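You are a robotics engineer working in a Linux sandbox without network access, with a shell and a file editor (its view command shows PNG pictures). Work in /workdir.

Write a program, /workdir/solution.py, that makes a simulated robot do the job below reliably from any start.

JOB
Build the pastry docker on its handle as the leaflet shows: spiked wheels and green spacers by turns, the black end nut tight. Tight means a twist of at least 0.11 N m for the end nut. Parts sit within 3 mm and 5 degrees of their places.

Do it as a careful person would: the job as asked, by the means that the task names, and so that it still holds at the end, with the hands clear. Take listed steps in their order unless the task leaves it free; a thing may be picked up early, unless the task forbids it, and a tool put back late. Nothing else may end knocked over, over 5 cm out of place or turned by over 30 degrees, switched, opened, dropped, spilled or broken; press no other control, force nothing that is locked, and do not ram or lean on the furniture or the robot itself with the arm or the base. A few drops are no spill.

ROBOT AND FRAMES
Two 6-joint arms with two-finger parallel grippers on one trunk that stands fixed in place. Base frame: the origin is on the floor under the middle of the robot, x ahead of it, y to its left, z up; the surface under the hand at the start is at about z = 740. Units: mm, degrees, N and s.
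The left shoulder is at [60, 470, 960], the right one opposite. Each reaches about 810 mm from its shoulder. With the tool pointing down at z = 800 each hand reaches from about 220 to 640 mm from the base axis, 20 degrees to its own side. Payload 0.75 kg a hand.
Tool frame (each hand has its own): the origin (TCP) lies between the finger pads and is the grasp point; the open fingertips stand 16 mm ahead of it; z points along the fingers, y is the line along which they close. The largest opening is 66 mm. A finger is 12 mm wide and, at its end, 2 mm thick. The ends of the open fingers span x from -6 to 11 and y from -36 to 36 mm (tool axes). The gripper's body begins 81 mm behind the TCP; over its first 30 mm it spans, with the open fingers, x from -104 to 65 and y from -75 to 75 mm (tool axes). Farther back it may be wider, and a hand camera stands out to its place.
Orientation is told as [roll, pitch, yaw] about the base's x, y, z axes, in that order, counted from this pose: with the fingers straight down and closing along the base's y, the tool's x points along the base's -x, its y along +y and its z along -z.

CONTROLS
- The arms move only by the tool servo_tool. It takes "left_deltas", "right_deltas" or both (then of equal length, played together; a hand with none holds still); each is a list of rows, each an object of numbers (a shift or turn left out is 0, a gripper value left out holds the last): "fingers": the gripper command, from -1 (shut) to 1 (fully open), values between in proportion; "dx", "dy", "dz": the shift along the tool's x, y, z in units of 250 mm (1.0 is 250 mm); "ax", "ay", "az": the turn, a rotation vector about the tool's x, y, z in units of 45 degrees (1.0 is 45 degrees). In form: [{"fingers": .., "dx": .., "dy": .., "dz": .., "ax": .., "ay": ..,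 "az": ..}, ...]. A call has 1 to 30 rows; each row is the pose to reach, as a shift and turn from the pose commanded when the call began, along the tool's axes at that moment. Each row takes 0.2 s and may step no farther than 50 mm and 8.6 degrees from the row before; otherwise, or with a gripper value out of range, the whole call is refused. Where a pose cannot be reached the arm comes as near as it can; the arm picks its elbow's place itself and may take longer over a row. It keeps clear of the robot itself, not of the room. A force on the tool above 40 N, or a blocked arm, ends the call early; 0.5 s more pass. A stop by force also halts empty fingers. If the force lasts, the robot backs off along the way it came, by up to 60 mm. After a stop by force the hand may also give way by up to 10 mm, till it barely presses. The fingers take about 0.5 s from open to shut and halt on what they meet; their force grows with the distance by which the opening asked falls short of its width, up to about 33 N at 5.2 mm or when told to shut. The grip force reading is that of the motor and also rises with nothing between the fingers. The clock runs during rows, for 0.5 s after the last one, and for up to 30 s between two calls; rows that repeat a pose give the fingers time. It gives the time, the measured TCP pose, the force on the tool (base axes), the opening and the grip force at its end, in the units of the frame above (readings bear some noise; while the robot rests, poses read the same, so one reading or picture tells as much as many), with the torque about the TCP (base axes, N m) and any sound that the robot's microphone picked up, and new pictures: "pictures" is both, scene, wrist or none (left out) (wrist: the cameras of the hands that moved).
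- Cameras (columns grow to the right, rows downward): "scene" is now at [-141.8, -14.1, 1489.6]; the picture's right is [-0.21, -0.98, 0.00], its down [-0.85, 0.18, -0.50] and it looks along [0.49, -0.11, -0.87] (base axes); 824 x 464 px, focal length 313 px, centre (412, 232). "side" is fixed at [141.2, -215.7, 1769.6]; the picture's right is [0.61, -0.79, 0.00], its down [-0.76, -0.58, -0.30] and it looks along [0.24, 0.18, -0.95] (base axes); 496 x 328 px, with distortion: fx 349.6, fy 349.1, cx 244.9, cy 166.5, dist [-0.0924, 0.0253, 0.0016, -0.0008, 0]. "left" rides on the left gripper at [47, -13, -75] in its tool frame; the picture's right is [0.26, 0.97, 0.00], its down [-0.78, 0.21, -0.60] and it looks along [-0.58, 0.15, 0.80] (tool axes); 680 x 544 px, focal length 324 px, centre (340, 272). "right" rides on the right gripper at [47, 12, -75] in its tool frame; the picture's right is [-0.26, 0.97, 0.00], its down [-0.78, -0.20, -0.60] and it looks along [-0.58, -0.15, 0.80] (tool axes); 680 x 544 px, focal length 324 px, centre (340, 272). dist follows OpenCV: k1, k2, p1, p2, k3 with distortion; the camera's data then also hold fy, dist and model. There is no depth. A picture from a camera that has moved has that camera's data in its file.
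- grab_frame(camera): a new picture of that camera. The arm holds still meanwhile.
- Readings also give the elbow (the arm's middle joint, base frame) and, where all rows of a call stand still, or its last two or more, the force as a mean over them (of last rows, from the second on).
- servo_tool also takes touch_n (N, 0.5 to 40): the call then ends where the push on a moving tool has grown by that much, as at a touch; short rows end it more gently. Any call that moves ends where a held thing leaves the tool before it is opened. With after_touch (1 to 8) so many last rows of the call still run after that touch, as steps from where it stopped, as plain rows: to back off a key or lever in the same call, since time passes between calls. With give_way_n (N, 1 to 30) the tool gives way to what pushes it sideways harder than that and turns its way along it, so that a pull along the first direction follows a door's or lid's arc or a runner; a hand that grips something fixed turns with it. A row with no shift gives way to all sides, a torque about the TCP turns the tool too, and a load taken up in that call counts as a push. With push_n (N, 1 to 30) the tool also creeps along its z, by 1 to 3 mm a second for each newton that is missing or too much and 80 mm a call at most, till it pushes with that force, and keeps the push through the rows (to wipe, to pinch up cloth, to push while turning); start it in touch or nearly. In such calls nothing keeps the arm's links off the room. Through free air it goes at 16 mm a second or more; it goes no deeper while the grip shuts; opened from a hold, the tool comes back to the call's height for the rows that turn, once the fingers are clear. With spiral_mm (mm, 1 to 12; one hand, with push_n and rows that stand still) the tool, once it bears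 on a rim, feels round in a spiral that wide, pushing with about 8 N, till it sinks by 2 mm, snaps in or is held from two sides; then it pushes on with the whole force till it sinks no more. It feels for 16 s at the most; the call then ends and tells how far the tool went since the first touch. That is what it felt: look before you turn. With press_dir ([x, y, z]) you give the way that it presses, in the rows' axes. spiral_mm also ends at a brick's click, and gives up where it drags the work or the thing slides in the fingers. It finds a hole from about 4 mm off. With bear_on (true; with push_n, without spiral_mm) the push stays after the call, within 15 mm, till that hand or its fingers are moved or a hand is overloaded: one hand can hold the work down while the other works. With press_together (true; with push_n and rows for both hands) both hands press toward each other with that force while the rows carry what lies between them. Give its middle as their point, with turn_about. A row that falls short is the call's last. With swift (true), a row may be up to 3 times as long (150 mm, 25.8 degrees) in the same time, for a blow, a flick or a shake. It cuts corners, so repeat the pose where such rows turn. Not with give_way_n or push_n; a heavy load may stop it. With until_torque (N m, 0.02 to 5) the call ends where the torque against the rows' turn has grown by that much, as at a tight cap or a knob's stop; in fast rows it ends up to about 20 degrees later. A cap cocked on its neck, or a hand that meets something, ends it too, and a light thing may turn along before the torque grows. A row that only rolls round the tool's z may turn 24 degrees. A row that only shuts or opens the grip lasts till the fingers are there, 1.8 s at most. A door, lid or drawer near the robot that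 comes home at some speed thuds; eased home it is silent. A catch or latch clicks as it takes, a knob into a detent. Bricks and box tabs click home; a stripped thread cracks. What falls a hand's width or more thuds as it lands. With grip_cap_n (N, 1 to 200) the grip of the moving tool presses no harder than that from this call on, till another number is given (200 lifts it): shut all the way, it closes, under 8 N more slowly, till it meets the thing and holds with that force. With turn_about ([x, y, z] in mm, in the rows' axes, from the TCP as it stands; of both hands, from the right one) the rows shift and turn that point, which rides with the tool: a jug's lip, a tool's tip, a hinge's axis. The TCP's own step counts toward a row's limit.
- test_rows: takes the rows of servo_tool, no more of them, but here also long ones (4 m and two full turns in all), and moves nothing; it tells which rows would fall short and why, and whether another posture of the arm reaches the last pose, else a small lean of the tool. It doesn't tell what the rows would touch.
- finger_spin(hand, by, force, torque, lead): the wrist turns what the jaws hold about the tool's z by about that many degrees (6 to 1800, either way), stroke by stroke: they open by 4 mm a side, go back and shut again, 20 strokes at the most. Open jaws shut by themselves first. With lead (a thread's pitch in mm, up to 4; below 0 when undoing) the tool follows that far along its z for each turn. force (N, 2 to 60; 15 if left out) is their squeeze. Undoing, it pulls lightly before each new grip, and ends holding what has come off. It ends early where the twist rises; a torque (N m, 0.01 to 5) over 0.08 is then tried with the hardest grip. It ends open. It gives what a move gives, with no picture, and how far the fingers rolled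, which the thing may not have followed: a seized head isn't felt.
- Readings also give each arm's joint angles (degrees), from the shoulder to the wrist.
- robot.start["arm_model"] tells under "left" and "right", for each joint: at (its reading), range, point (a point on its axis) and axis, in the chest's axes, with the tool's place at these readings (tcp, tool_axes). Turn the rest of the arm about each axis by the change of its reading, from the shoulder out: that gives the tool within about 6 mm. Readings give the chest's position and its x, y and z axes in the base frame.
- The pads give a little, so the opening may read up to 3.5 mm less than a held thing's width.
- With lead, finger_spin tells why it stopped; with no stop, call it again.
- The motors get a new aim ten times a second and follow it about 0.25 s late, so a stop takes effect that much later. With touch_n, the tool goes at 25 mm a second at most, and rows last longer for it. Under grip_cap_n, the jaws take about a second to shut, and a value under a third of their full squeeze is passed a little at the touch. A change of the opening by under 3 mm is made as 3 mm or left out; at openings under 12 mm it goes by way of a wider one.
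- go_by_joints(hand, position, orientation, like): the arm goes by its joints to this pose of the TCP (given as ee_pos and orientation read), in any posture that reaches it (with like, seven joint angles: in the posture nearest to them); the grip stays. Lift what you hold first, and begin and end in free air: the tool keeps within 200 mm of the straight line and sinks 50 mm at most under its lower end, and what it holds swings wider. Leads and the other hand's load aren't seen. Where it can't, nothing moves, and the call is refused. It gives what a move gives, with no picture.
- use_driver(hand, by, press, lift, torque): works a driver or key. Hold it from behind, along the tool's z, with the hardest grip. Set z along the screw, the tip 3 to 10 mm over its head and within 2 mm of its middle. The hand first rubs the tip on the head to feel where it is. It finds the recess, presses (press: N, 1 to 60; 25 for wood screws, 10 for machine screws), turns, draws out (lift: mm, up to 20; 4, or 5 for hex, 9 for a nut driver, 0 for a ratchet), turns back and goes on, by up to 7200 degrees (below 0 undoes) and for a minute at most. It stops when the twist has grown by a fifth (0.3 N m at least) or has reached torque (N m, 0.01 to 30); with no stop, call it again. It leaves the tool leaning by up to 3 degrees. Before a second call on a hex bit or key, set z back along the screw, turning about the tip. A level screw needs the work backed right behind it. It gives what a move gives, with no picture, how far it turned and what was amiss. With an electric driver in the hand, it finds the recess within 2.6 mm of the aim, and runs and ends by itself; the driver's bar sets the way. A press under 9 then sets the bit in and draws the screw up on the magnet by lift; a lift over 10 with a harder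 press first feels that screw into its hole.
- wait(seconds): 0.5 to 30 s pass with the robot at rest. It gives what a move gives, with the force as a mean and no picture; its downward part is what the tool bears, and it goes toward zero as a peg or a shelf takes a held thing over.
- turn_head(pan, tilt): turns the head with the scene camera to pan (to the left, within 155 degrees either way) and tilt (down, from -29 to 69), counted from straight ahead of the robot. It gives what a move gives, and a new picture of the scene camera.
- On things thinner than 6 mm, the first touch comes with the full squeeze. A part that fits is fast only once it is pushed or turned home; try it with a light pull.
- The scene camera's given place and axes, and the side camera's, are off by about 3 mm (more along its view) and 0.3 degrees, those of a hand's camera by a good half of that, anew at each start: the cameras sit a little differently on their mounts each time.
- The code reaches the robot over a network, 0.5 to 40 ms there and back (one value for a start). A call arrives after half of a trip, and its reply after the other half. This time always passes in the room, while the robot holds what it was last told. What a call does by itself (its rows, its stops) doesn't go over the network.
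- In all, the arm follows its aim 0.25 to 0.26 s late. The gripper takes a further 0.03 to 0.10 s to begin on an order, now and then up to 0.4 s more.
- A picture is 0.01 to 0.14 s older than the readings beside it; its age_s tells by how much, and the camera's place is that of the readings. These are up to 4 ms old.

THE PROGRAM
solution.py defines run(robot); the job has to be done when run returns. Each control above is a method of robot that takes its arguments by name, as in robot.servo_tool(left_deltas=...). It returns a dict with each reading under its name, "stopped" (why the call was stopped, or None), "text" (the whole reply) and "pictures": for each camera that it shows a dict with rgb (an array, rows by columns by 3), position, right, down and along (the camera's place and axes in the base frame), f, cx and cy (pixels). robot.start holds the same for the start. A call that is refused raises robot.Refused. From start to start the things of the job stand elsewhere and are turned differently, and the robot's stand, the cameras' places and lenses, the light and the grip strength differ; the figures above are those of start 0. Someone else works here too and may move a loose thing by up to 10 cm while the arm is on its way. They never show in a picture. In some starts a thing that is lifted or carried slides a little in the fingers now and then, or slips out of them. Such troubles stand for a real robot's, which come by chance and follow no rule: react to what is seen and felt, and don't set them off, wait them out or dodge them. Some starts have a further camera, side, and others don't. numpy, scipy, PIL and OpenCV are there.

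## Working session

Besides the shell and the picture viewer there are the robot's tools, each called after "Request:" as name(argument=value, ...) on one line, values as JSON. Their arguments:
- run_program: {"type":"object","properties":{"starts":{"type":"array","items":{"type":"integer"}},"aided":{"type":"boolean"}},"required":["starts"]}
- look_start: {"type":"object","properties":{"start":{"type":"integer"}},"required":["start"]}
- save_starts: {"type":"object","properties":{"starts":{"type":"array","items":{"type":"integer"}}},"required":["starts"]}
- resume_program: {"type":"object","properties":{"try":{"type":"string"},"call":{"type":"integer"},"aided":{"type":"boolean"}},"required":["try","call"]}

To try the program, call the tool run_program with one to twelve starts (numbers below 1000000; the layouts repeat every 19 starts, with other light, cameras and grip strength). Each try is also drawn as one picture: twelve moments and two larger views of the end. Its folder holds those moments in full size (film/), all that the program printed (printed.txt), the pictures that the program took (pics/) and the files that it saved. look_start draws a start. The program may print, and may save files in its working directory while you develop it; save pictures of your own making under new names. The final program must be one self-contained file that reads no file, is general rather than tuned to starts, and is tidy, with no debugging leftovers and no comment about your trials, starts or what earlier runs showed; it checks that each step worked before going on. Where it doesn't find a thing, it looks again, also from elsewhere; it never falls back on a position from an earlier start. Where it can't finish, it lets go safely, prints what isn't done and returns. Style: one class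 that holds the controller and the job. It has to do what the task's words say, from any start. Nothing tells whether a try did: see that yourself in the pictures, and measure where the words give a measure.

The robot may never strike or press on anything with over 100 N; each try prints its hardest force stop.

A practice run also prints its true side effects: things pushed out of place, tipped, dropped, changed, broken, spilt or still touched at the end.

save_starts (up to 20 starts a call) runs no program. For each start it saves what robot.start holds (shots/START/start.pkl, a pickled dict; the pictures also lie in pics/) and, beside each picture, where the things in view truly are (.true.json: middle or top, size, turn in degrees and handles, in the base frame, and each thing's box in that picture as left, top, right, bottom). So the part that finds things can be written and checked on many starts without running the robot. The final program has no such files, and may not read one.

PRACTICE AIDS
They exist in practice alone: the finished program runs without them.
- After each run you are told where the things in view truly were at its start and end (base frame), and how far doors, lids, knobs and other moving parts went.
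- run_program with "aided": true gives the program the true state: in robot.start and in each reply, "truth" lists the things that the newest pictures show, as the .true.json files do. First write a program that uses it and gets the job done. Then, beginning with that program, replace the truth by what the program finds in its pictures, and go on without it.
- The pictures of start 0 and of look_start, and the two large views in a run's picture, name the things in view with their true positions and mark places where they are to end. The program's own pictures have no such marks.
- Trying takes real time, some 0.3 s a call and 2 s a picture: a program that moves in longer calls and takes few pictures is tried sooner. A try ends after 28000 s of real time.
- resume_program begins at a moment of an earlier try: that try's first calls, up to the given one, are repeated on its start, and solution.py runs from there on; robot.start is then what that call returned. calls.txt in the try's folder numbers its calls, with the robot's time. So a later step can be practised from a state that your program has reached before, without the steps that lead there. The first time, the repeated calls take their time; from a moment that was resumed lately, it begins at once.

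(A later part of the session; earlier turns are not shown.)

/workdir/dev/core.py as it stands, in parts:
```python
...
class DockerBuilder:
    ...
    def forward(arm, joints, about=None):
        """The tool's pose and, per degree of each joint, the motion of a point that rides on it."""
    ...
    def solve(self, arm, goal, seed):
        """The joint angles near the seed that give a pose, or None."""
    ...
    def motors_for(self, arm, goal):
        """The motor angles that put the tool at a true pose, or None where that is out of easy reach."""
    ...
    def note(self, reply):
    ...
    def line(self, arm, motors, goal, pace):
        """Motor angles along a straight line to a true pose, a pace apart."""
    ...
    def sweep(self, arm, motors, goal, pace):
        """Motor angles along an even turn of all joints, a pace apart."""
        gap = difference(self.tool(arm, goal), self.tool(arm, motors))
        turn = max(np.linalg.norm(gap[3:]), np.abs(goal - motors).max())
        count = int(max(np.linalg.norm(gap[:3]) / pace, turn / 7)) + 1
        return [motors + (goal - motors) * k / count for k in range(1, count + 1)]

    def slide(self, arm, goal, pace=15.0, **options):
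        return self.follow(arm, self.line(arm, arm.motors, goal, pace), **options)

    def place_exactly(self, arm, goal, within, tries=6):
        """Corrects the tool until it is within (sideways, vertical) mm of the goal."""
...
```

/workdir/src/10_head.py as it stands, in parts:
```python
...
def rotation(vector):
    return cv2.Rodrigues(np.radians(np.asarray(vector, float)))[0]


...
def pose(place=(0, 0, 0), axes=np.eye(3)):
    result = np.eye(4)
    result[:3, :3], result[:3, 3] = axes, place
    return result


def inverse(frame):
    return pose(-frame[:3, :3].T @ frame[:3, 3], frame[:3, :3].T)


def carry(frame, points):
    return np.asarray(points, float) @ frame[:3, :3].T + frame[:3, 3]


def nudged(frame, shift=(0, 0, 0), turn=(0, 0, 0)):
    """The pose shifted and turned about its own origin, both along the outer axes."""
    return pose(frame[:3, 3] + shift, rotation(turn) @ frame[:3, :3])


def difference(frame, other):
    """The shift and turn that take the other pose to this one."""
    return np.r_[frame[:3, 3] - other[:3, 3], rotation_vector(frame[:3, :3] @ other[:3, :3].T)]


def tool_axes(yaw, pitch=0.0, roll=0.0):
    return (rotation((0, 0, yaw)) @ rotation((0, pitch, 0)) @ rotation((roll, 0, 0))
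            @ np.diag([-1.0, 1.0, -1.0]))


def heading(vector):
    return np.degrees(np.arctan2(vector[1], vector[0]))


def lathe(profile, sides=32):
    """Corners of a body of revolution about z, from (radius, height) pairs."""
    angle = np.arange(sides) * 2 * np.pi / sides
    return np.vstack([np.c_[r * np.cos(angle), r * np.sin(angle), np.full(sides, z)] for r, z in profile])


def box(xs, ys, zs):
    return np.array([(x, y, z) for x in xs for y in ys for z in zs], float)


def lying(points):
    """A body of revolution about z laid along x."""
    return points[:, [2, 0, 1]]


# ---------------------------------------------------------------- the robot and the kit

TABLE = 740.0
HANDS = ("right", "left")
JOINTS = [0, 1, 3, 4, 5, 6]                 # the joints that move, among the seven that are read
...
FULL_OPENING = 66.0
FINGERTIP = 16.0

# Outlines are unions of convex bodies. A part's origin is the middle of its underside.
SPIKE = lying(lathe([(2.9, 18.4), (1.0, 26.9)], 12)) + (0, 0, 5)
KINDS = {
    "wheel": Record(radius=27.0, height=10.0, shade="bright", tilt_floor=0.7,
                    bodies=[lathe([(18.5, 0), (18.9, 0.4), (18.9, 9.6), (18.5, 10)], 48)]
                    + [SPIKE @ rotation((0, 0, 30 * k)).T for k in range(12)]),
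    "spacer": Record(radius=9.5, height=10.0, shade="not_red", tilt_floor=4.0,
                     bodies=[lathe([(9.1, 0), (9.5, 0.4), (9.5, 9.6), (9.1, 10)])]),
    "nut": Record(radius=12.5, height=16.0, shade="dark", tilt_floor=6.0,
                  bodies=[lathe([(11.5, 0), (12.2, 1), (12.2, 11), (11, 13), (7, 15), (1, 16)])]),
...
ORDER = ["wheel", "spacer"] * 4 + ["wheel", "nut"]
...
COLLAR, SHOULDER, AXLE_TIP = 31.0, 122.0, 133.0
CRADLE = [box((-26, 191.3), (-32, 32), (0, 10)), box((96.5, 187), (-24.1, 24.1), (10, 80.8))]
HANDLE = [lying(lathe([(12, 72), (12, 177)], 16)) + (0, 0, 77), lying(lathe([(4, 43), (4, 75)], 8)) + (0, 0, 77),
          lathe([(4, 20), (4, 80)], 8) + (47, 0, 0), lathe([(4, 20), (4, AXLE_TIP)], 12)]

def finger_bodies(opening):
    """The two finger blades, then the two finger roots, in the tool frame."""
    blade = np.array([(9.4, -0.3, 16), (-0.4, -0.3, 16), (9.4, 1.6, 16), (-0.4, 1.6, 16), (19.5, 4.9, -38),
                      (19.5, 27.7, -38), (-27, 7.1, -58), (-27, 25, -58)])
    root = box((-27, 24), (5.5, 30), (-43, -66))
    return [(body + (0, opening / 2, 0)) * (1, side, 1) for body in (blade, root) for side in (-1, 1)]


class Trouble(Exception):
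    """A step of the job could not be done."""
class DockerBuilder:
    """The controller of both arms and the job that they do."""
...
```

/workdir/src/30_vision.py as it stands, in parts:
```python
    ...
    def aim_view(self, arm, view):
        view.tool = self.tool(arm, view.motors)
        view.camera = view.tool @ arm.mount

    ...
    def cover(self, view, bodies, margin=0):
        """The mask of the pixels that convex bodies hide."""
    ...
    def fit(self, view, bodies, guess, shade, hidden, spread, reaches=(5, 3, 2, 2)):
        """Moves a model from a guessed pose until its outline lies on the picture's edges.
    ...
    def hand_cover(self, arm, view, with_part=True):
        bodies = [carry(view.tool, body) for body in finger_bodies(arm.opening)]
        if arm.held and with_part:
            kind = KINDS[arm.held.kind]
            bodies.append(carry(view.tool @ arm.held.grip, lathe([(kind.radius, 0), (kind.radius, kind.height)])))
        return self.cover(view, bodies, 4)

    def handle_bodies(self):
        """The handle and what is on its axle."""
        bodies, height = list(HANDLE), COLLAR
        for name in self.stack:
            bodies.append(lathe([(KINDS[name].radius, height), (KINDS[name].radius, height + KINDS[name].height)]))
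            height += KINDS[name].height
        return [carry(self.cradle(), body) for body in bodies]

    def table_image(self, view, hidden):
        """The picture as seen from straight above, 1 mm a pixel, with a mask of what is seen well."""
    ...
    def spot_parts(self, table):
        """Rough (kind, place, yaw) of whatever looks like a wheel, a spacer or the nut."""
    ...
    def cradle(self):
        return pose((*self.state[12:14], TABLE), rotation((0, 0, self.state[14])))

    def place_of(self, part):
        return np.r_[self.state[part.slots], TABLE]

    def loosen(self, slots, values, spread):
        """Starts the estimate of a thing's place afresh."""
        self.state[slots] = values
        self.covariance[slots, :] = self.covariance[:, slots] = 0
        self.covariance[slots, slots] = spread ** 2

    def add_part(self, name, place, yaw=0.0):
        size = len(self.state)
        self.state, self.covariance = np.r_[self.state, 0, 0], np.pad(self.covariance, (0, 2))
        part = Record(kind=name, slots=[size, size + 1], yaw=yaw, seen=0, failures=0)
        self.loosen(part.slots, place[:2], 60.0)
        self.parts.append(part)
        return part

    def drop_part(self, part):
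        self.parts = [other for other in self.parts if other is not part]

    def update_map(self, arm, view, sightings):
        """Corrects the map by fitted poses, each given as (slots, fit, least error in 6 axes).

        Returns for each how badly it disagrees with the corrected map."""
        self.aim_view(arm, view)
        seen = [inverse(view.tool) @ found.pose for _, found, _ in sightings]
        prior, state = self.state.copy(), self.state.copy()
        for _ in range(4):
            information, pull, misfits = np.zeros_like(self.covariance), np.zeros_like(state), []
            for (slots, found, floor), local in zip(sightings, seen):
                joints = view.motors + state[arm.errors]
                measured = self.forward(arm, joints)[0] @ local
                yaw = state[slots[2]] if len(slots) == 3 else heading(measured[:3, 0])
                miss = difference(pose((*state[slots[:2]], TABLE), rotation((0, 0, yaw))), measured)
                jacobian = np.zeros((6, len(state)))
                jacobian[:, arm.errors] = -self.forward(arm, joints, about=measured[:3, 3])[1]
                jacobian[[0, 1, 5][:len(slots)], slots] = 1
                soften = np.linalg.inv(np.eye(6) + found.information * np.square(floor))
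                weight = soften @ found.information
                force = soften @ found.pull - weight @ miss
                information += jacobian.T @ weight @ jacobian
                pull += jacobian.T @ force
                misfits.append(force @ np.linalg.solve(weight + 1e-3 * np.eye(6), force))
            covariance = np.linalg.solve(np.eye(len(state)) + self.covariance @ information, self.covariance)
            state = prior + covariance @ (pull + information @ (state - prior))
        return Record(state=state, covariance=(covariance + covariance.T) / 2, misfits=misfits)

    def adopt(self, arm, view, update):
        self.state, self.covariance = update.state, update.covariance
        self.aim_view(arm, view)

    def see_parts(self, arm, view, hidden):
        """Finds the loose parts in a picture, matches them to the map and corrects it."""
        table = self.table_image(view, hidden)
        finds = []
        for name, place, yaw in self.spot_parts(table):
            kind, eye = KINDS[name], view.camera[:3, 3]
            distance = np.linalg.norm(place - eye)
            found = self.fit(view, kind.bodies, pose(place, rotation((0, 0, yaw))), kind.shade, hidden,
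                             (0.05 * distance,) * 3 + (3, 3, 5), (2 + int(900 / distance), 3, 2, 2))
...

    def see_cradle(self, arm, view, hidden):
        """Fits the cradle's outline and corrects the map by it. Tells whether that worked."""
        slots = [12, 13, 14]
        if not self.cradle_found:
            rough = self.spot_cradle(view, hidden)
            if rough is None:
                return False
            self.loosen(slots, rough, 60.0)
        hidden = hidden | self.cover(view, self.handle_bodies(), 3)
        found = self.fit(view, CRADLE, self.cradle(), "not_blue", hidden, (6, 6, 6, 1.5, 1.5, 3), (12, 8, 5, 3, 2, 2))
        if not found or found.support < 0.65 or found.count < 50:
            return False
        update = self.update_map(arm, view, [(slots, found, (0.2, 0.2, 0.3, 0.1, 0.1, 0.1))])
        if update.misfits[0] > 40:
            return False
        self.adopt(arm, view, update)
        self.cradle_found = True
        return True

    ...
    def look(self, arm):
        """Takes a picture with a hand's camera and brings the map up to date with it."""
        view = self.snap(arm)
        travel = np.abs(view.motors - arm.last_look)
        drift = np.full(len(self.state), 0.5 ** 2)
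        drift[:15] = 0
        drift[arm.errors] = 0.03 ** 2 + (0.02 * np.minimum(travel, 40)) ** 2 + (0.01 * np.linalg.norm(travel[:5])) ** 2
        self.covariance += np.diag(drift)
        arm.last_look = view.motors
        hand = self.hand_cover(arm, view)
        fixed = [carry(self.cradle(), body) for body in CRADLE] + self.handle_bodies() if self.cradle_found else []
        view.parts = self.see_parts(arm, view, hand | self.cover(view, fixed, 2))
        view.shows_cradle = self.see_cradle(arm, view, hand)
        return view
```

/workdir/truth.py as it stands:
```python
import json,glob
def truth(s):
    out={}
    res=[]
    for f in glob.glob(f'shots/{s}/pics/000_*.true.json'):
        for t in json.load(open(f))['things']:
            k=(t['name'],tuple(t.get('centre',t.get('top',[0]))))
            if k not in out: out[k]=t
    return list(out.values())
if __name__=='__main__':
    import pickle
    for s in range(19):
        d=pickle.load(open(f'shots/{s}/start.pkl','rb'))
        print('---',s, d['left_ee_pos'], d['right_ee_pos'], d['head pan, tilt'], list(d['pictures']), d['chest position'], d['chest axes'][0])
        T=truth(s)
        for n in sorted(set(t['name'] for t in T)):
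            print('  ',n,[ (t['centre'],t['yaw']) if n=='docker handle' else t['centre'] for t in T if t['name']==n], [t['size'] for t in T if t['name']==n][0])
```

```bash
cd /workdir && python3 - <<'EOF'
import re
p='src/10_head.py'; s=open(p).read()
s=s.replace('''def lying(points):
    """A body of revolution about z laid along x."""
    return points[:, [2, 0, 1]]
''','''def lying(points):
    """A body of revolution about z laid along x."""
    return points[:, [2, 0, 1]]


def gap_to_box(points, corners):
    outside = np.maximum(corners.min(axis=0) - points, points - corners.max(axis=0))
    return np.linalg.norm(np.maximum(outside, 0), axis=1).min()
''')
s=s.replace('''FINGERTIP = 16.0
''','''FINGERTIP = 16.0
TRAVEL_HEIGHT = 915.0                       # the fingertips pass over the axle
DECK = box((-300, 178), (-700, 700), (0, 833))
HAND = np.vstack([box(np.linspace(-28, 28, 4), np.linspace(-75, 75, 11), (-81, -112)),     # rail
                  box((38, 52, 65), (-25, 0, 25), (-63, -88)),                             # camera
                  box((-104, -88, -72, -56), (-22, -7, 7, 22), (-96, -140)),               # housing
                  lathe([(35, -140), (35, -180), (35, -225)], 8)])                         # wrist
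''')
s=s.replace('''"wheel": Record(radius=27.0, height=10.0, shade="bright", tilt_floor=0.7,''','''"wheel": Record(radius=27.0, height=10.0, shade="bright", tilt_floor=0.7, opening=66.0, seat=4.3,''')
s=s.replace('''"spacer": Record(radius=9.5, height=10.0, shade="not_red", tilt_floor=4.0,''','''"spacer": Record(radius=9.5, height=10.0, shade="not_red", tilt_floor=4.0, opening=36.0, seat=4.3,''')
s=s.replace('''"nut": Record(radius=12.5, height=16.0, shade="dark", tilt_floor=6.0,''','''"nut": Record(radius=12.5, height=16.0, shade="dark", tilt_floor=6.0, opening=42.0, seat=1.0,''')
open(p,'w').write(s)

p='src/30_vision.py'; s=open(p).read()
old=s[s.index("    def update_map"):s.index("    def adopt")]
new='''    def update_map(self, arm, view, sightings):
        """The map as corrected by fitted poses, each given as (slots, fit, least error in 6 axes).

        A sighting without slots only says that its thing lies on the table. The result also tells
        how badly each sighting disagrees with the corrected map, and where it then lies."""
        self.aim_view(arm, view)
        seen = [inverse(view.tool) @ found.pose for _, found, _ in sightings]
        prior, state = self.state.copy(), self.state.copy()
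        for _ in range(4):
            information, pull, misfits, poses = np.zeros_like(self.covariance), np.zeros_like(state), [], []
            joints = view.motors + state[arm.errors]
            for (slots, found, floor), local in zip(sightings, seen):
                measured = self.forward(arm, joints)[0] @ local
                x, y, yaw = np.r_[state[slots], np.r_[measured[:2, 3], heading(measured[:3, 0])][len(slots):]]
                miss = difference(pose((x, y, TABLE), rotation((0, 0, yaw))), measured)
                jacobian = np.zeros((6, len(state)))
                jacobian[:, arm.errors] = -self.forward(arm, joints, about=measured[:3, 3])[1]
                jacobian[[0, 1, 5][:len(slots)], slots] = 1
                floor = np.array(floor, float)
                floor[[0, 1, 5][len(slots):]] = 1e3
                soften = np.linalg.inv(np.eye(6) + found.information * np.square(floor))
                weight = soften @ found.information
                force = soften @ found.pull - weight @ miss
                information += jacobian.T @ weight @ jacobian
                pull += jacobian.T @ force
                misfits.append(force @ np.linalg.solve(weight + 1e-3 * np.eye(6), force))
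                poses.append(measured)
            covariance = np.linalg.solve(np.eye(len(state)) + self.covariance @ information, self.covariance)
            state = prior + covariance @ (pull + information @ (state - prior))
        return Record(state=state, covariance=(covariance + covariance.T) / 2, misfits=misfits, poses=poses)

'''
s=s.replace(old,new)
old=s[s.index("    def see_parts"):s.index("    def see_cradle")]
new='''    def find_parts(self, arm, view, table, hidden):
        """The parts whose outlines fit the picture and that lie on one table with each other."""
        finds = []
        for name, place, yaw in self.spot_parts(table):
            kind = KINDS[name]
            distance = np.linalg.norm(place - view.camera[:3, 3])
            found = self.fit(view, kind.bodies, pose(place, rotation((0, 0, yaw))), kind.shade, hidden,
                             (0.05 * distance,) * 3 + (3, 3, 5), (2 + int(900 / distance), 3, 2, 2))
            if found and found.support > 0.6 and abs(found.pose[2, 3] - TABLE) < 0.1 * distance:
                finds.append(Record(kind=name, fit=found, floor=(0.2 + distance / 700,) * 3 + (kind.tilt_floor,) * 3))
        while finds:
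            level = self.update_map(arm, view, [([], find.fit, find.floor) for find in finds])
            if max(level.misfits) < 16:
                eye = (self.forward(arm, view.motors + level.state[arm.errors])[0] @ arm.mount)[:3, 3]
                for find, frame in zip(finds, level.poses):
                    ray = frame[:3, 3] - eye
                    find.place = (eye + ray * (TABLE - eye[2]) / ray[2])[:2]
                break
            del finds[int(np.argmax(level.misfits))]
        return finds

    def match(self, finds):
        """Gives each find its part in the map, allowing for one small common shift, or a new part."""
        known, best = list(self.parts), (0.0, {})
        gaps = {(i, j): self.place_of(part)[:2] - find.place for i, find in enumerate(finds)
                for j, part in enumerate(known) if part.kind == find.kind}
        for shift in gaps.values():
            pairs = {}
            for i, j in sorted(gaps, key=lambda pair: np.linalg.norm(gaps[pair] - shift)):
                near = np.linalg.norm(gaps[i, j] - shift) < KINDS[finds[i].kind].radius + 8
                if near and i not in pairs and j not in pairs.values():
                    pairs[i] = j
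            score = len(pairs) - (np.linalg.norm(shift) / 30) ** 2
            best = max(best, (score, pairs), key=lambda option: option[0])
        for i, find in enumerate(finds):
            find.part = known[best[1][i]] if i in best[1] else self.add_part(find.kind, find.place)

    def see_parts(self, arm, view, hidden):
        """Finds the loose parts in a picture, matches them to the map and corrects it."""
        table = self.table_image(view, hidden)
        finds = self.find_parts(arm, view, table, hidden)
        self.match(finds)
        while finds:
            update = self.update_map(arm, view, [(find.part.slots, find.fit, find.floor) for find in finds])
            worst = finds[int(np.argmax(update.misfits))]
            if max(update.misfits) < 25:
                self.adopt(arm, view, update)
                for find, frame in zip(finds, update.poses):
                    find.part.yaw = heading(frame[:3, 0])
                    find.part.seen += 1
                break
            if worst.part.seen:
                worst.part.seen = 0
                self.loosen(worst.part.slots, worst.place, 60.0)
            else:
                finds = [find for find in finds if find is not worst]
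                self.drop_part(worst.part)
        clear = cv2.erode(table.seen.astype(np.uint8), np.ones((61, 61), np.uint8), borderValue=0)
        for part in self.parts:
            i, j = np.round(self.place_of(part) - table.points[0, 0])[:2].astype(int)
            in_view = 0 <= i < clear.shape[0] and 0 <= j < clear.shape[1] and clear[i, j]
            if in_view and not any(find.part is part for find in finds):
                part.seen = min(part.seen, 2) - 1
                if part.seen <= 0:
                    self.drop_part(part)
        return [find.part for find in finds]

'''
s=s.replace(old,new)
s=s.replace('''    def handle_bodies(self):
        """The handle and what is on its axle."""
        bodies, height = list(HANDLE), COLLAR
        for name in self.stack:
            bodies.append(lathe([(KINDS[name].radius, height), (KINDS[name].radius, height + KINDS[name].height)]))
            height += KINDS[name].height
        return [carry(self.cradle(), body) for body in bodies]
''','''    def stack_top(self):
        return COLLAR + sum(KINDS[name].height for name in self.stack)

    def handle_bodies(self):
        """The handle and what is on its axle, in the cradle's frame."""
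        bodies, height = list(HANDLE), COLLAR
        for name in self.stack:
            bodies.append(drum(name) + (0, 0, height))
            height += KINDS[name].height
        return bodies

    def cradle_cover(self, view, bodies, margin):
        return self.cover(view, [carry(self.cradle(), body) for body in bodies if self.cradle_found], margin)
''')
s=s.replace('''            kind = KINDS[arm.held.kind]
            bodies.append(carry(view.tool @ arm.held.grip, lathe([(kind.radius, 0), (kind.radius, kind.height)])))
''','''            bodies.append(carry(view.tool @ arm.held.grip, drum(arm.held.kind)))
''')
s=s.replace('''hidden = hidden | self.cover(view, self.handle_bodies(), 3)''','''hidden = hidden | self.cover(view, [carry(self.cradle(), body) for body in self.handle_bodies()], 3)''')
s=s.replace('''        fixed = [carry(self.cradle(), body) for body in CRADLE] + self.handle_bodies() if self.cradle_found else []
        view.parts = self.see_parts(arm, view, hand | self.cover(view, fixed, 2))''','''        view.parts = self.see_parts(arm, view, hand | self.cradle_cover(view, CRADLE + self.handle_bodies(), 2))''')
s=s.replace("part = Record(kind=name, slots=[size, size + 1], yaw=yaw, seen=0, failures=0)","part = Record(slots=[size, size + 1], kind=name, yaw=yaw, seen=0, failures=0)")
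open(p,'w').write(s)

p='src/10_head.py'; s=open(p).read()
s=s.replace('''def finger_bodies(opening):''','''def drum(name):
    """The cylinder that a part just fits into."""
    return lathe([(KINDS[name].radius, 0), (KINDS[name].radius, KINDS[name].height)])


def finger_bodies(opening):''')
open(p,'w').write(s)
EOF
cat > src/40_plan.py <<'EOF'

    # ------------------------------------------------------------ planning

    def clearance(self, arm, tool, opening, besides=None):
        """How far the hand, its load and the forearm stay from all things but one part."""
        fingers = np.vstack([(body[:, None] * share + body * (1 - share)).reshape(-1, 3)
                             for body in finger_bodies(opening) for share in (0.15, 0.4)])
        load = carry(arm.held.grip, drum(arm.held.kind)) if arm.held else np.zeros((0, 3))
        wrist = carry(tool, arm.wrist)
        forearm = np.linspace(wrist, (wrist + arm.shoulder) / 2, 12) - (0, 0, 40)
        points = np.vstack([carry(tool, np.vstack([HAND, fingers, load])), forearm])
        gaps = [gap_to_box(points, DECK) - 5]
        for part in self.parts:
            if part is not besides:
                offset, kind = points - self.place_of(part), KINDS[part.kind]
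                gaps.append(np.hypot(np.maximum(np.hypot(offset[:, 0], offset[:, 1]) - kind.radius, 0),
                                     np.maximum(offset[:, 2] - kind.height, 0)).min())
        if self.cradle_found:
            local = carry(inverse(self.cradle()), points)
            gaps += [gap_to_box(local, body) for body in CRADLE + self.handle_bodies()]
            foot = max(LEAFLET_FOOT, carry(inverse(self.cradle()), tool[:3, 3])[0] + 45)
            gaps.append((foot + LEAFLET_LEAN * local[:, 2] - local[:, 0]).min())
        return min(gaps)

    @staticmethod
    def grasp_pose(name, place, yaw, pitch):
        """The tool's pose with the fingertips just over the table, on either side of a part."""
        axes = tool_axes(yaw, pitch)
        height = TABLE + 1.0 - (box((-0.4, 9.4), (0,), (FINGERTIP,)) @ axes[2]).min()
        across = KINDS[name].seat - 0.06 * pitch
        along = (TABLE + 5 - height - across * axes[2, 0]) / axes[2, 2]
        return pose((*(place - axes @ (across, 0, along))[:2], height), axes)

    def grasp_cost(self, arm, name, tool, besides=None):
        """What a cramped or stretched grasp costs; endless where it cannot be done."""
        if self.motors_for(arm, tool) is None or self.motors_for(arm, nudged(tool, (0, 0, HOVER))) is None:
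            return np.inf
        room = self.clearance(arm, tool, KINDS[name].opening, besides)
        stretch = np.linalg.norm(carry(tool, arm.wrist) - arm.shoulder)
        return np.inf if room < 3 else 4 * max(0, 14 - room) + max(0, stretch - 570)

    def plan_grasp(self, part, former=None):
        """The cheapest way to take a part, or None. Only an upright right hand goes on to the axle."""
        yaws = np.arange(-90.0, 91, 15)
        if part.kind == "wheel":
            yaws = np.arange(-90.0, 91, 30) + part.yaw % 30 - 15      # each finger between two spikes
        options = []
        for arm in self.arms.values():
            for pitch in (0, 12, -12, 22, -22, 30, -30, -36):
                for yaw in yaws:
                    direct = arm.hand == "right" and pitch == 0
                    cost = (0 if direct else 35) + 0.8 * abs(pitch) + 0.12 * abs(yaw + 25 * arm.side * (not direct))
                    if former and former.arm is arm and former.pitch == pitch and abs(former.yaw - yaw) < 10:
                        cost -= 12
                    options.append(Record(part=part, arm=arm, yaw=yaw, pitch=pitch, direct=direct, cost=cost))
        best = Record(cost=np.inf)
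        for option in sorted(options, key=lambda option: option.cost):
            if option.cost >= best.cost:
                break
            option.tool = self.grasp_pose(part.kind, self.place_of(part), option.yaw, option.pitch)
            option.cost += self.grasp_cost(option.arm, part.kind, option.tool, part)
            best = min(best, option, key=lambda option: option.cost)
        return best if np.isfinite(best.cost) else None

    def plan_relay(self, grasp):
        """Where and how to set a held part down so that the right hand can take it upright."""
        name, best = grasp.part.kind, (np.inf, None)
        places = box(np.arange(262, 480, 15), np.arange(-330, 40, 15), (TABLE,))
        ways = np.linalg.norm(places - self.tool(grasp.arm)[:3, 3], axis=1) / 20
        for way, place in sorted(zip(ways, places), key=lambda option: option[0]):
            if way >= best[0]:
                break
            tool = self.grasp_pose(name, place, grasp.yaw, grasp.pitch)
            cost = way + self.grasp_cost(self.arms["right"], name, self.grasp_pose(name, place, 0, 0))
            cost += self.grasp_cost(grasp.arm, name, tool) if cost < best[0] else 0
            best = min(best, (cost, place), key=lambda option: option[0])
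        if best[1] is None:
            raise Trouble(f"there is no free place to set a {name} down")
        return best[1]

    def overhead(self, arm, tool):
        """The pose above this one at the height of travel, drawn in where the arm is too short."""
        raised = nudged(tool, (0, 0, max(0.0, TRAVEL_HEIGHT - tool[2, 3])))
        wrist = carry(raised, arm.wrist) - arm.shoulder
        return nudged(raised, -wrist * (1, 1, 0) * max(0.0, 1.1 - 1.1 * 585 / np.linalg.norm(wrist)))

    def travel(self, arm, goal):
        """Takes the tool to a pose: directly where the way is clear, else over the top of everything."""
        ends = [self.motors_for(arm, tool) for tool in (goal, self.overhead(arm, goal))]
        if ends[0] is None or ends[1] is None:
            raise Trouble(f"the {arm.hand} arm cannot reach that far")
        path = self.sweep(arm, arm.motors, ends[0], 25)
        if min(self.clearance(arm, self.tool(arm, motors), arm.opening) for motors in path) < 12:
            path = self.line(arm, arm.motors, self.overhead(arm, self.tool(arm)), 25)
            path += self.sweep(arm, path[-1], ends[1], 30)
            path += self.line(arm, path[-1], goal, 25)
        return self.follow(arm, path, settle=1)

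    def make_room(self, arm):
        """Parks the other arm on its own side."""
        other = self.arms["left" if arm.hand == "right" else "right"]
        parked = pose((270, 340 * other.side, 980), tool_axes(0))
        if np.linalg.norm(difference(self.tool(other), parked)[:3]) > 40:
            self.follow(other, self.line(other, other.motors, self.overhead(other, self.tool(other)), 25))
            self.travel(other, parked)
EOF
cat > src/50_job.py <<'EOF'

    # ------------------------------------------------------------ the job

    def survey(self, hand):
        """Looks the table over from a few places."""
        arm = self.arms[hand]
        self.make_room(arm)
        for x, y, z, yaw, pitch in SURVEY[hand]:
            self.travel(arm, pose((x, y, z), tool_axes(yaw, pitch)))
            self.look(arm)

    def choose(self, name):
        grasps = [self.plan_grasp(part) for part in self.parts if part.kind == name]
        return min((grasp for grasp in grasps if grasp), default=None,
                   key=lambda grasp: grasp.cost + 30 * grasp.part.failures + 100 / (1 + grasp.part.seen) ** 2)

    def pick(self, grasp):
        """Takes a part off the table. Returns the grasp that holds it, or None."""
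        part, arm, kind = grasp.part, grasp.arm, KINDS[grasp.part.kind]
        self.make_room(arm)
        self.set_fingers(arm, FULL_OPENING)
        for height in (HOVER, kind.height + 14):
            self.travel(arm, nudged(grasp.tool, (0, 0, height)))
            if part not in self.look(arm).parts:
                return None
            former, grasp = grasp, self.plan_grasp(part, grasp)
            if not grasp or grasp.arm is not arm:
                return None
            if height == HOVER:
                self.set_fingers(arm, kind.opening)
        self.place_exactly(arm, nudged(grasp.tool, (0, 0, kind.height + 6)), (1.5, 4))
        self.slide(arm, grasp.tool, 6)
        self.place_exactly(arm, grasp.tool, (1.0, 0.8))
        self.set_fingers(arm, 0)
        grip = inverse(self.tool(arm)) @ pose(self.place_of(part), rotation((0, 0, part.yaw)))
        grip[1, 3] = 0
        if abs(arm.opening + 1.5 - 2 * kind.radius) > 4:
            self.set_fingers(arm, kind.opening)
            self.slide(arm, nudged(self.tool(arm), (0, 0, HOVER)))
            return None
        arm.held = Record(kind=part.kind, grip=grip)
        self.drop_part(part)
        self.slide(arm, nudged(grasp.tool, (0, 0, 35)), 10, settle=1)
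        self.see_held(arm, self.look(arm))
        return grasp

    def see_held(self, arm, view):
        kind = KINDS[arm.held.kind]
        found = self.fit(view, kind.bodies, view.tool @ arm.held.grip, kind.shade, self.hand_cover(arm, view, False),
                         (1.5, 1.5, 1.0, 2, 2, 5), (8, 5, 3, 2, 2))
        if found and found.support > 0.6:
            arm.held.grip = inverse(view.tool) @ found.pose
            return True
        return False

    def hold_at(self, arm, place, yaw, pitch=0.0):
        """The tool's pose that has the held part's underside at a place."""
        axes = tool_axes(yaw, pitch)
        return pose(place - axes @ arm.held.grip[:3, 3], axes)

    def relay(self, grasp):
        """Sets the held part down where the right hand can take it upright."""
        arm, name = grasp.arm, grasp.part.kind
        place = self.plan_relay(grasp)
        self.travel(arm, self.hold_at(arm, place + (0, 0, 35), grasp.yaw, grasp.pitch))
        self.see_held(arm, self.look(arm))
        goal = self.hold_at(arm, place, grasp.yaw, grasp.pitch)
        self.slide(arm, goal, 6)
        self.place_exactly(arm, goal, (5, 1))
        self.set_fingers(arm, KINDS[name].opening)
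        self.add_part(name, place)
        arm.held = None
        self.slide(arm, nudged(goal, (0, 0, HOVER)), settle=1)
        self.look(arm)

    def over_axle(self, arm, height):
        yaw = self.state[14] + (15 if arm.held.kind == "wheel" else 0)
        return self.hold_at(arm, carry(self.cradle(), (0, 0, height)), yaw)

    def line_up(self, arm):
        self.travel(arm, self.over_axle(arm, AXLE_TIP + 24))
        self.see_held(arm, self.look(arm))
        self.slide(arm, self.over_axle(arm, AXLE_TIP + 6), 8, settle=1)
        self.look(arm)
        self.place_exactly(arm, self.over_axle(arm, AXLE_TIP + 3), (0.7, 2))

    def thread(self, arm):
        name = arm.held.kind
        self.line_up(arm)
        for height in (SHOULDER - 12, max(self.stack_top() + 2, 41)):
            goal = self.over_axle(arm, max(height, self.stack_top() + 2))
            self.slide(arm, goal, 4 if height > SHOULDER - 13 else 10)
            if self.tool(arm)[2, 3] - goal[2, 3] > 4:
                raise Trouble("blocked")
        self.set_fingers(arm, KINDS[name].opening)
        arm.held = None
        self.stack.append(name)
        self.slide(arm, self.overhead(arm, self.tool(arm)), 20, settle=1)
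        self.look(arm)

    def screw_on(self, arm):
        self.line_up(arm)
        self.slide(arm, self.over_axle(arm, AXLE_TIP - 6), 2)
        for _ in range(4):
            reply = self.note(self.robot.finger_spin(hand=arm.hand, by=1800, force=15, torque=0.2, lead=1.0))
            if reply["stopped"]:
                break
        arm.held = None
        self.stack.append("nut")
        self.set_fingers(arm, 42)
        self.slide(arm, nudged(self.tool(arm), (0, 0, 50)), 10, settle=1)
        self.look(arm)

    def build(self):
        for hand in reversed(HANDS):
            self.survey(hand)
        for name in ORDER:
            for attempt in range(6):
                grasp = self.choose(name)
                if not grasp:
                    raise Trouble(f"no {name} was found")
                held = self.pick(grasp)
                if not held:
                    grasp.part.failures += 1
                elif not held.direct:
                    self.relay(held)
                else:
                    (self.screw_on if name == "nut" else self.thread)(held.arm)
                    break


def run(robot):
    DockerBuilder(robot).build()
EOF
python3 - <<'EOF'
p='/workdir/src/10_head.py'; s=open(p).read()
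s=s.replace('''DECK = box(''','''HOVER = 60.0                                # how far over a grasp the hand first looks
SURVEY = {"left": [(290, 190, 990, -10, 20), (400, 130, 950, -20, 0), (310, 60, 960, -25, 12)],
          "right": [(290, -340, 990, 0, 22), (420, -290, 960, 10, 0), (300, -150, 980, 0, 20)]}
DECK = box(''')
s=s.replace('''CRADLE = [box(''','''LEAFLET_FOOT, LEAFLET_LEAN = 215.0, 0.36    # the leaflet stands at least this far behind the axle
CRADLE = [box(''')
open(p,'w').write(s)
EOF
cat > dev/wrap.py <<'EOF'


# ---------------------------------------------------------------- development wrapper
import pickle, copy, time, traceback
np.set_printoptions(suppress=True, linewidth=220, precision=1)
NAME = {'spiked wheel': 'wheel', 'green spacer': 'spacer', 'end nut': 'nut'}


class Spy:
    def __init__(s, robot):
        s.robot, s.start, s.Refused, s.n, s.truth, s.log = robot, robot.start, robot.Refused, 0, robot.start.get('truth'), []

    def __getattr__(s, name):
        def call(**kw):
            s.n += 1
            reply = getattr(s.robot, name)(**kw)
            if name == 'grab_frame':
                s.truth = reply.get('truth'); s.picture = reply['pictures']
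            elif name not in ('servo_tool',) or reply['stopped'] or 'sound' in reply or 'heard' in reply['text']:
                print(f'  [{s.n}] {name}', {k: v for k, v in kw.items() if 'deltas' not in k}, 'stopped:', reply['stopped'], '|', ' / '.join(l for l in reply['text'].split('\n') if not l.startswith(('left_', 'right_', 'chest', 'head', 'clock')))[:600])
            s.log.append((s.n, name, kw, {k: v for k, v in reply.items() if k not in ('pictures',)}))
            return reply
        return call


class Dev(DockerBuilder):
    def __init__(s, robot):
        s.looks = []; s.depth = 0
        super().__init__(Spy(robot))

    def say(s, *a):
        print(f"[{s.robot.n} t={s.reply['clock']:.0f}]", *a)

    def snapshot(s):
        return copy.deepcopy({k: v for k, v in s.__dict__.items() if k not in ('robot', 'looks', 'reply')})

    def snap(s, arm):
        before = s.snapshot()
        view = super().snap(arm)
        picture = s.robot.picture[arm.hand]
        s.looks.append(dict(n=s.robot.n, hand=arm.hand, state=before, truth=s.robot.truth, picture={k: v for k, v in picture.items() if k != 'rgb'}))
        return view

    def true_cradle(s):
        for t in s.robot.truth or []:
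            if t['name'] == 'docker handle':
                a = np.radians(t['yaw'] + 90)
                return np.r_[np.array(t['centre'][:2]) - 83.6 * np.array([np.cos(a), np.sin(a)]), t['yaw'] + 90]

    def look(s, arm):
        before = s.tool(arm); t0 = time.process_time()
        view = super().look(arm)
        text = ''
        for p in view.parts:
            c = [s.place_of(p)[:2] - t['centre'][:2] for t in s.robot.truth or [] if NAME.get(t['name']) == p.kind]
            text += ' ' + p.kind[0] + (str(np.round(min(c, key=np.linalg.norm)).astype(int)) if c else '')
        c = s.true_cradle()
        s.say('look', arm.hand, 'at', s.tool(arm)[:3, 3], 'moved', difference(s.tool(arm), before), 'cradle', view.shows_cradle, '' if c is None else s.state[12:15] - c, text, 'map', ''.join(sorted(p.kind[0] for p in s.parts)), f'{time.process_time() - t0:.1f}s')
        return view

    def see_held(s, arm, view):
        before = arm.held.grip
        ok = super().see_held(arm, view)
        s.say('  held', ok, arm.held.grip[:3, 3] if arm.held else None, 'change', difference(arm.held.grip, before) if arm.held else None, 'opening', arm.opening)
        return ok

    def follow(s, arm, path, settle=0, **options):
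        goal = s.tool(arm, path[-1]); n = len(path)
        r = super().follow(arm, path, settle, **options)
        if VERBOSE: s.say('  move', arm.hand, n, 'to', goal[:3, 3], 'miss', difference(s.tool(arm), goal), 'F', arm.force, r or '', options or '')
        return r

    def set_fingers(s, arm, opening, **options):
        r = super().set_fingers(arm, opening, **options)
        if VERBOSE or opening == 0: s.say('  fingers', arm.hand, opening, '->', arm.opening, arm.squeeze, 'F', arm.force, r['stopped'] or '')
        return r

    def pick(s, grasp):
        s.say('PICK', grasp.part.kind, s.place_of(grasp.part)[:2], grasp.arm.hand, f'yaw {grasp.yaw:.0f} pitch {grasp.pitch} cost {grasp.cost:.0f}')
        r = super().pick(grasp)
        s.say('picked' if r else 'PICK FAILED')
        return r


def announce(name):
    def method(s, *a, **k):
        s.say(name.upper())
        r = getattr(DockerBuilder, name)(s, *a, **k)
        s.say(name, '->', r)
        return r
    setattr(Dev, name, method)


for _name in ('relay', 'thread', 'screw_on', 'survey'):
    announce(_name)
VERBOSE = True


def run(robot):
    b = Dev(robot)
    try:
        b.build()
    except Exception:
        print(traceback.format_exc())
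    finally:
        pickle.dump(dict(looks=b.looks, log=b.robot.log, final=b.snapshot(), start={k: v for k, v in robot.start.items()}), open('log.pkl', 'wb'))
EOF
cat > mk.sh <<'EOF'
#!/bin/sh
# mk.sh dev|final [extra file]
cd /workdir
cat src/[0-9]*.py > dev/core.py
if [ "$1" = final ]; then cp dev/core.py solution.py; else cat dev/core.py dev/wrap.py $2 > solution.py; fi
python3 -c "import ast;ast.parse(open('solution.py').read())" && wc -l solution.py
EOF
chmod +x mk.sh; ./mk.sh dev; python3 dev/t11.py 2>&1 | cut -c1-260
```

```text
1020 solution.py
0 1.5s  right cal True [-0.3 -2.   1.7] n=4 cr=True dq=[-0.6 -1.1  0.9  3.4 -3.9  0. ] left cal True [-1.4 -0.9 -1. ] n=3 cr=True dq=[ 0.2 -0.5  0.7 -1.  -2.4  0.1] cradle err [9.3 1.1 1.2]
     w1[ 9 -2] w2[6 0] w2[5 2] n1[12  2] w1[6 4]
1 1.5s  right cal True [-1.  -0.5 -0.3] n=5 cr=True dq=[ 0.6  0.3 -0.  -3.3  0.3  0. ] left cal True [0.1 0.1 0.7] n=7 cr=True dq=[-0.3 -0.4 -0.6  1.8 -0.8  0.2] cradle err [ 3.9 -2.8  0.1]
     w2[ 4 -1] s1[ 4 -3] s2[ 4 -3] s2[ 3 -2] n2[ 5 -3] w1[ 3 -1] w1[ 6 -2] w1[ 3 -2]
2 1.4s  right cal True [-1.   0.8  2.1] n=6 cr=True dq=[ 0.5  0.3 -0.4 -2.7  1.2  0.4] left cal True [ 0.7 -0.7  1.2] n=3 cr=True dq=[-1.2  0.5 -1.2  3.6  3.1  2.7] cradle err [-5.7  0.6  2.1]
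     w2[-11   0] w2[-17   3] s1[1 1] s1[-2  1] s1[-6 -2] n1[0 5] w1[-18  -5]
3 1.4s  right cal True [-1.2 -0.9  0.8] n=7 cr=True dq=[ 0.4 -0.3 -0.6 -2.3 -0.1 -0.5] left cal True [-0.9 -1.3  4.2] n=5 cr=True dq=[-1.5 -1.1  0.   2.6 -0.7  7.1] cradle err [5.2 3.3 1.9]
     w2[4 8] w2[ 2 10] w1[10 10] s1[5 3] s1[6 3] s1[6 2] n1[10  5] w1[0 9] w1[0 4] n1[6 7]
4 1.4s  right cal True [ 0.7  0.8 -1.2] n=5 cr=True dq=[ 0.8  0.   2.6 -4.5 -4.8 -0.3] left cal True [0.4 0.  2.1] n=4 cr=True dq=[-0.6 -0.7  0.5  2.3  1.8 -2. ] cradle err [11.9  0.8  4. ]
     w1[ 4 -2] s1[27  5] !!![ 358.3 -316.6] s2[18 -1] n1[18  8] w1[-7  7] w1[ 7 -4] w1[ 0 -4]
5 1.4s  right cal True [ 2.9 -0.4 -0.3] n=6 cr=True dq=[-0.6  0.3  1.7  3.4 -1.6 -0.9] left cal True [-0.6 -0.9  2.8] n=2 cr=True dq=[ 0.3 -0.1  0.4 -1.2 -0.9 -0.4] cradle err [3.8 8.  0.6]
     w2[2 7] w1[1 7] w2[2 7] s1[ 6 11] s1[ 3 17] n1[ 1 13]
6 1.4s  right cal True [ 1.  -2.3 -1.6] n=6 cr=True dq=[ 0.1  0.5 -0.5 -0.4  2.2  0.1] left cal True [-0.6  0.3  0.5] n=3 cr=True dq=[ 0.1  0.9 -1.6  1.5  3.  -2.7] cradle err [-0.9  7.1  0.7]
     w2[-1  3] w2[-5  1] s1[3 8] s1[1 7] s1[0 5] s1[1 8] w1[-5  4]
7 1.4s  right cal True [ 0.5 -1.2  0.1] n=6 cr=True dq=[-0.9  0.1 -0.2  5.   0.6 -0.2] left cal True [ 0.6 -1.5 -0.4] n=4 cr=False dq=[ 0.3  0.2 -0.2 -3.1  3.   0.2] cradle err [-2.6  9.5  0.8]
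     w2[-4  9] w2[-4  7] s1[-1 12] s1[-3 10] s1[0 6] n1[-1 12] w1[-8  8] w1[-7  6]
8 1.4s  right cal True [-2.1 -0.5  1.1] n=5 cr=True dq=[-0.4 -0.3  0.3  2.4 -1.1 -0. ] left cal True [ 2.1  0.5 -0.2] n=3 cr=True dq=[-0.7 -0.1  0.3  1.5  1.3  2.9] cradle err [2.9 0.9 0.5]
     w2[3 1] w2[1 3] s1[4 1] s1[4 0] n1[6 2] w1[0 1]
9 1.4s  right cal True [0.6 0.2 3.8] n=8 cr=True dq=[ 0.3  0.2  0.  -1.3  0.4  0.1] left cal True [0.8 1.3 0.5] n=3 cr=True dq=[-0.  -0.4  0.2  0.1 -1.8  0.3] cradle err [ 3.6  0.1 -0.5]
     w2[5 1] w2[8 2] w2[6 0] s1[ 2 -2] s1[2 1] s1[2 3] s1[2 1] n1[1 0]
10 1.4s  right cal True [ 0.2  0.6 -1.9] n=4 cr=True dq=[-0.7  0.2 -0.9  4.   2.1 -0.1] left cal True [ 2.4 -2.6 -0.4] n=7 cr=True dq=[-0.7 -2.1  2.1  4.2 -1.3 -1.9] cradle err [-2.5  2.4 -0.2]
     w1[-2  2] w2[-1  3] s1[-4  1] n1[-2  1] w1[-2  3] w1[0 1] w1[-2  2] s1[-2  1] s1[-3  2] s1[-3  1]
11 1.3s  right cal True [ 0.4 -0.3  2. ] n=6 cr=True dq=[ 0.4  0.1 -0.1 -2.5  0.3  0.1] left cal True [-2.4  2.4  1.2] n=2 cr=True dq=[ 0.9 -0.2  0.5 -4.1 -2.1 -3.2] cradle err [ 0.5 -0.4 -1.9]
     w2[4 0] w1[ 4 -4] w2[ 8 -1] s1[-4 -3] s1[-2 -3] n1[-1 -4]
12 1.3s  right cal True [-1.4  0.2  0.6] n=6 cr=True dq=[ 0.3  0.5 -0.4 -1.9  1.6 -0. ] left cal True [-1.3 -0.5  2.1] n=2 cr=True dq=[ 0.8 -0.4  0.4 -2.9  0.2 -4.9] cradle err [12.4 -2.2 -0.5]
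     w1[ 1 -3] w2[2 0] s1[-3 -1] s1[-4  0] s1[-2  0] n1[-3 -2] w1[5 1]
13 1.3s  right cal True [-1.1 -2.1  0.2] n=4 cr=True dq=[ 0.  -0.4 -0.3  0.5 -0.2  0.3] left cal True [ 3.1 -0.7  0.5] n=1 cr=False dq=[-0.3 -0.7  0.3  1.5 -1.8 -0. ] cradle err [18.1  5.9  2. ]
     w1[13  6] w1[14  2] w1[9 1] n1[29  9] !!![ 540.3 -144.7] w1[ 4 -4]
14 1.4s  right cal True [-0.6 -0.1  2.8] n=7 cr=True dq=[-0.1  1.5 -0.   0.4  0.   4.5] left cal True [-0.5 -0.7  0.5] n=4 cr=False dq=[ 0.7 -0.2  0.2 -3.5 -0.1 -5.1] cradle err [-11.    7.2  -2.9]
     w2[-8  2] w1[-4 -2] w2[-3  4] s1[-21  14] !!![ 374.8 -396.6] s1[-15  10] s1[-12  11] n1[-20   4] w1[1 3] n1[152 305] !!![670.9  34.5]
15 1.5s  right cal True [-1.  -1.9  1.2] n=5 cr=True dq=[-0.5 -0.2  0.3  2.8 -1.  -0. ] left cal True [ 0.4 -0.9 -2.4] n=7 cr=False dq=[-1.  -1.   0.9  3.9  1.3 -2.1] cradle err [ 3.4 -1.2  1.5]
     w2[-1 -2] w2[1 2] w2[ 2 -2] w1[1 0] n1[7 1] w1[-3  4] s1[6 0] s1[6 0] s1[ 5 -2]
16 1.3s  right cal True [-0.1 -0.7  1.5] n=6 cr=True dq=[-0.2 -0.6  1.8  0.6 -4.2  1.6] left cal True [-0.   0.3  0.8] n=5 cr=True dq=[-0.6 -1.4  1.2 -0.2  1.  -0.8] cradle err [ 1.5 14.4  0.9]
     w1[ 2 16] w2[ 1 16] s1[ 5 27] !!![ 295.4 -322.1] s2[ 1 19] s1[ 3 19] n1[ 0 19] w1[ 3 18] w1[ 2 17] w1[ 2 14]
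17 1.4s  right cal True [-1.9 -1.5  1.5] n=4 cr=True dq=[ 0.5 -0.1  0.1 -2.7 -0.3  0.1] left cal True [ 1.1 -0.  -1.4] n=4 cr=False dq=[-0.2  0.  -0.2  0.5 -0.7  2.6] cradle err [ 2.6 -3.9 -0. ]
     w2[ 3 -4] w1[ 3 -4] s1[ 3 -5] n2[ 3 -5] w1[ 2 -3] w1[ 2 -3]
18 1.3s  right cal True [-1.1  0.3  2.4] n=6 cr=True dq=[-0.1 -0.6 -0.1  1.5 -0.9  1.9] left cal True [ 1.7 -0.9  0.1] n=2 cr=True dq=[-0.8 -0.4  0.2  0.5 -0.1  2. ] cradle err [ 9.1 -0.5  0.7]
     w2[7 2] w1[ 5 -2] w1[ 7 -3] w2[4 5] s1[ 8 -2] n1[19 -3]
```

Request:
run_program(starts=[0], aided=true)

```text
start 0: the program ran to its end; ended at 76 s after 62 calls; force stops 0; side effects: docker spacer3 is still touched; docker wheel0 does not stay where it was left; docker spacer3 does not stay where it was left; picture: runs/006_start0/film.png
truly, at the start (base frame, mm): spiked wheel middle [303.0, -153.0, 745.0], turned -118.0 degrees; green spacer middle [451.0, -367.0, 745.0], turned 100.0 degrees; spiked wheel middle [344.0, 59.0, 745.0], turned -77.0 degrees; green spacer middle [265.0, -282.0, 745.0], turned 55.0 degrees; spiked wheel middle [469.0, -26.0, 745.0], turned 113.0 degrees; green spacer middle [462.0, -304.0, 745.0], turned -73.0 degrees; spiked wheel middle [441.0, 111.0, 745.0], turned -141.0 degrees; green spacer middle [381.0, -330.0, 745.0], turned -133.0 degrees; spiked wheel middle [534.0, 80.0, 745.0], turned 93.0 degrees; end nut middle [529.0, -215.0, 748.0], turned -48.0 degrees; large thumb nut middle [324.0, 290.0, 748.0], turned -86.0 degrees; docker handle middle [480.0, -140.0, 812.0], turned -86.0 degrees; screw spindle middle [441.0, 329.0, 774.0], turned -86.0 degrees; spindle block middle [441.0, 329.0, 757.0], turned -86.0 degrees; large thumb nut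 middle [319.0, 350.0, 748.0], turned -86.0 degrees
truly, at the end (base frame, mm): spiked wheel middle [396.0, -145.0, 779.0], turned -55.0 degrees; green spacer middle [451.0, -367.0, 745.0], turned 100.0 degrees; spiked wheel middle [344.0, 59.0, 745.0], turned -77.0 degrees; green spacer middle [265.0, -282.0, 745.0], turned 55.0 degrees; spiked wheel middle [469.0, -26.0, 745.0], turned 113.0 degrees; green spacer middle [462.0, -304.0, 745.0], turned -73.0 degrees; spiked wheel middle [441.0, 111.0, 745.0], turned -141.0 degrees; green spacer middle [404.0, -143.0, 872.0], turned -101.0 degrees; spiked wheel middle [534.0, 80.0, 745.0], turned 93.0 degrees; end nut middle [529.0, -215.0, 748.0], turned -48.0 degrees; docker handle middle [479.0, -139.0, 812.0], turned -86.0 degrees; large thumb nut middle [319.0, 350.0, 748.0], turned -86.0 degrees; large thumb nut middle [324.0, 290.0, 748.0], turned -86.0 degrees; screw spindle middle [441.0, 329.0, 774.0], turned -86.0 degrees; press bridge middle [255.0, 475.0, 749.0], turned -86.0 degrees; spindle block middle [441.0, 329.0, 757.0], turned -86.0 degrees
 map nsssswwww 0.5s
[47 t=59]   move right 1 to [ 395.4 -326.7  773. ] miss [ 0.   0.3  0.1  0.  -0.1 -0. ] F [1.6 1.  2.9]  
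[48 t=60]   move right 3 to [ 395.4 -326.7  757. ] miss [-0.3  0.5 -0.1  0.2 -0.1  0.5] F [2.2 0.5 3. ]  
[49 t=61]   fingers right 0 -> 17.7 33.1 F [-2.5 -2.3  3.9] 
[50 t=63]   move right 4 to [ 395.4 -326.7  792. ] miss [ 1.   1.1  1.4  0.2 -0.2  0.1] F [-0.4 -0.8 -5.6]  
[51 t=63] look right at [ 396.4 -325.7  793.4] moved [0. 0. 0. 0. 0. 0.] cradle False [10.   2.1  0.4]  map nssswwww 0.5s
[51 t=63]   held True [ 3.7 -0.2 16.7] change [-0.1 -0.2  0.5  0.6  0.2 -0.7] opening 17.7
[51 t=63] picked
[51 t=63] THREAD
[52 t=67]   move right 13 to [ 410.3 -142.3  913.7] miss [-0.8 -4.  -4.5 -1.1  0.2 -0.5] F [-5.2 -5.4 -0.1]  
[53 t=67] look right at [ 406.5 -145.7  912.6] moved [-3.   0.7  3.4 -0.3 -1.5 -0.3] cradle True [11.1  2.8  0.2]  w[12  5] s[12  2] s[12  2] map nssswwww 0.5s
[53 t=67]   held True [ 3.6 -0.2 16.8] change [-0.1  0.   0.1 -0.2 -0.2  0.9] opening 17.7
[54 t=69]   move right 3 to [ 411.3 -141.6  895.8] miss [ 1.9  1.1  0.7 -0.  -0.2 -0. ] F [-5.8 -5.7  0.3]  
[55 t=69] look right at [ 413.7 -140.7  896.4] moved [ 0.6 -0.2 -0.1 -0.  -0.2  0.1] cradle True [11.4  2.9  0.3]  w[12  5] s[13  2] s[13  2] map nssswwww 0.5s
[56 t=70]   move right 1 to [ 411.6 -141.5  892.8] miss [ 1.6  0.8  1.5  0.3 -0.3 -0. ] F [1.3 1.7 3.4]  
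[57 t=71]   move right 1 to [ 411.6 -141.5  892.8] miss [-1.5 -1.9 -1.9 -0.5  0.5 -0.1] F [-3.  -4.1  0.9]  
[58 t=71]   move right 1 to [ 411.6 -141.5  892.8] miss [-0.4  0.9 -1.2  0.1 -0.1  0.1] F [ 3.   1.7 -2.9]  
[59 t=72]   move right 1 to [ 411.6 -141.5  892.8] miss [ 0.4  1.5  0.6  0.3 -0.3  0.1] F [ 1.6  2.2 -3.2]  
[60 t=73]   move right 1 to [ 411.6 -141.5  892.8] miss [ 1.1 -1.   1.1  0.1  0.  -0.2] F [-6.1 -4.5  0. ]  
[61 t=74]   move right 1 to [ 411.6 -141.5  892.8] miss [ 0.4 -1.1 -0.9 -0.3 -0.   0.1] F [1.9 0.7 3.9]  
[62 t=76]   move right 7 to [ 411.6 -141.5  866.8] miss [ 3.4  3.2 14.5  1.1 -1.6  0. ] F [ 2.1  1.5 18. ]  
Traceback (most recent call last):
  File "solution.py", line 1016, in run
    b.build()
    ~~~~~~~^^
  File "solution.py", line 909, in build
    (self.screw_on if name == "nut" else self.thread)(held.arm)
    ~~~~~~~~~~~~~~~~~~~~~~~~~~~~~~~~~~~~~~~~~~~~~~~~~^^^^^^^^^^
  File "solution.py", line 1002, in method
    r = getattr(DockerBuilder, name)(s, *a, **k)
  File "solution.py", line 875, in thread
    raise Trouble("blocked")
<run_path>.Trouble: blocked
```

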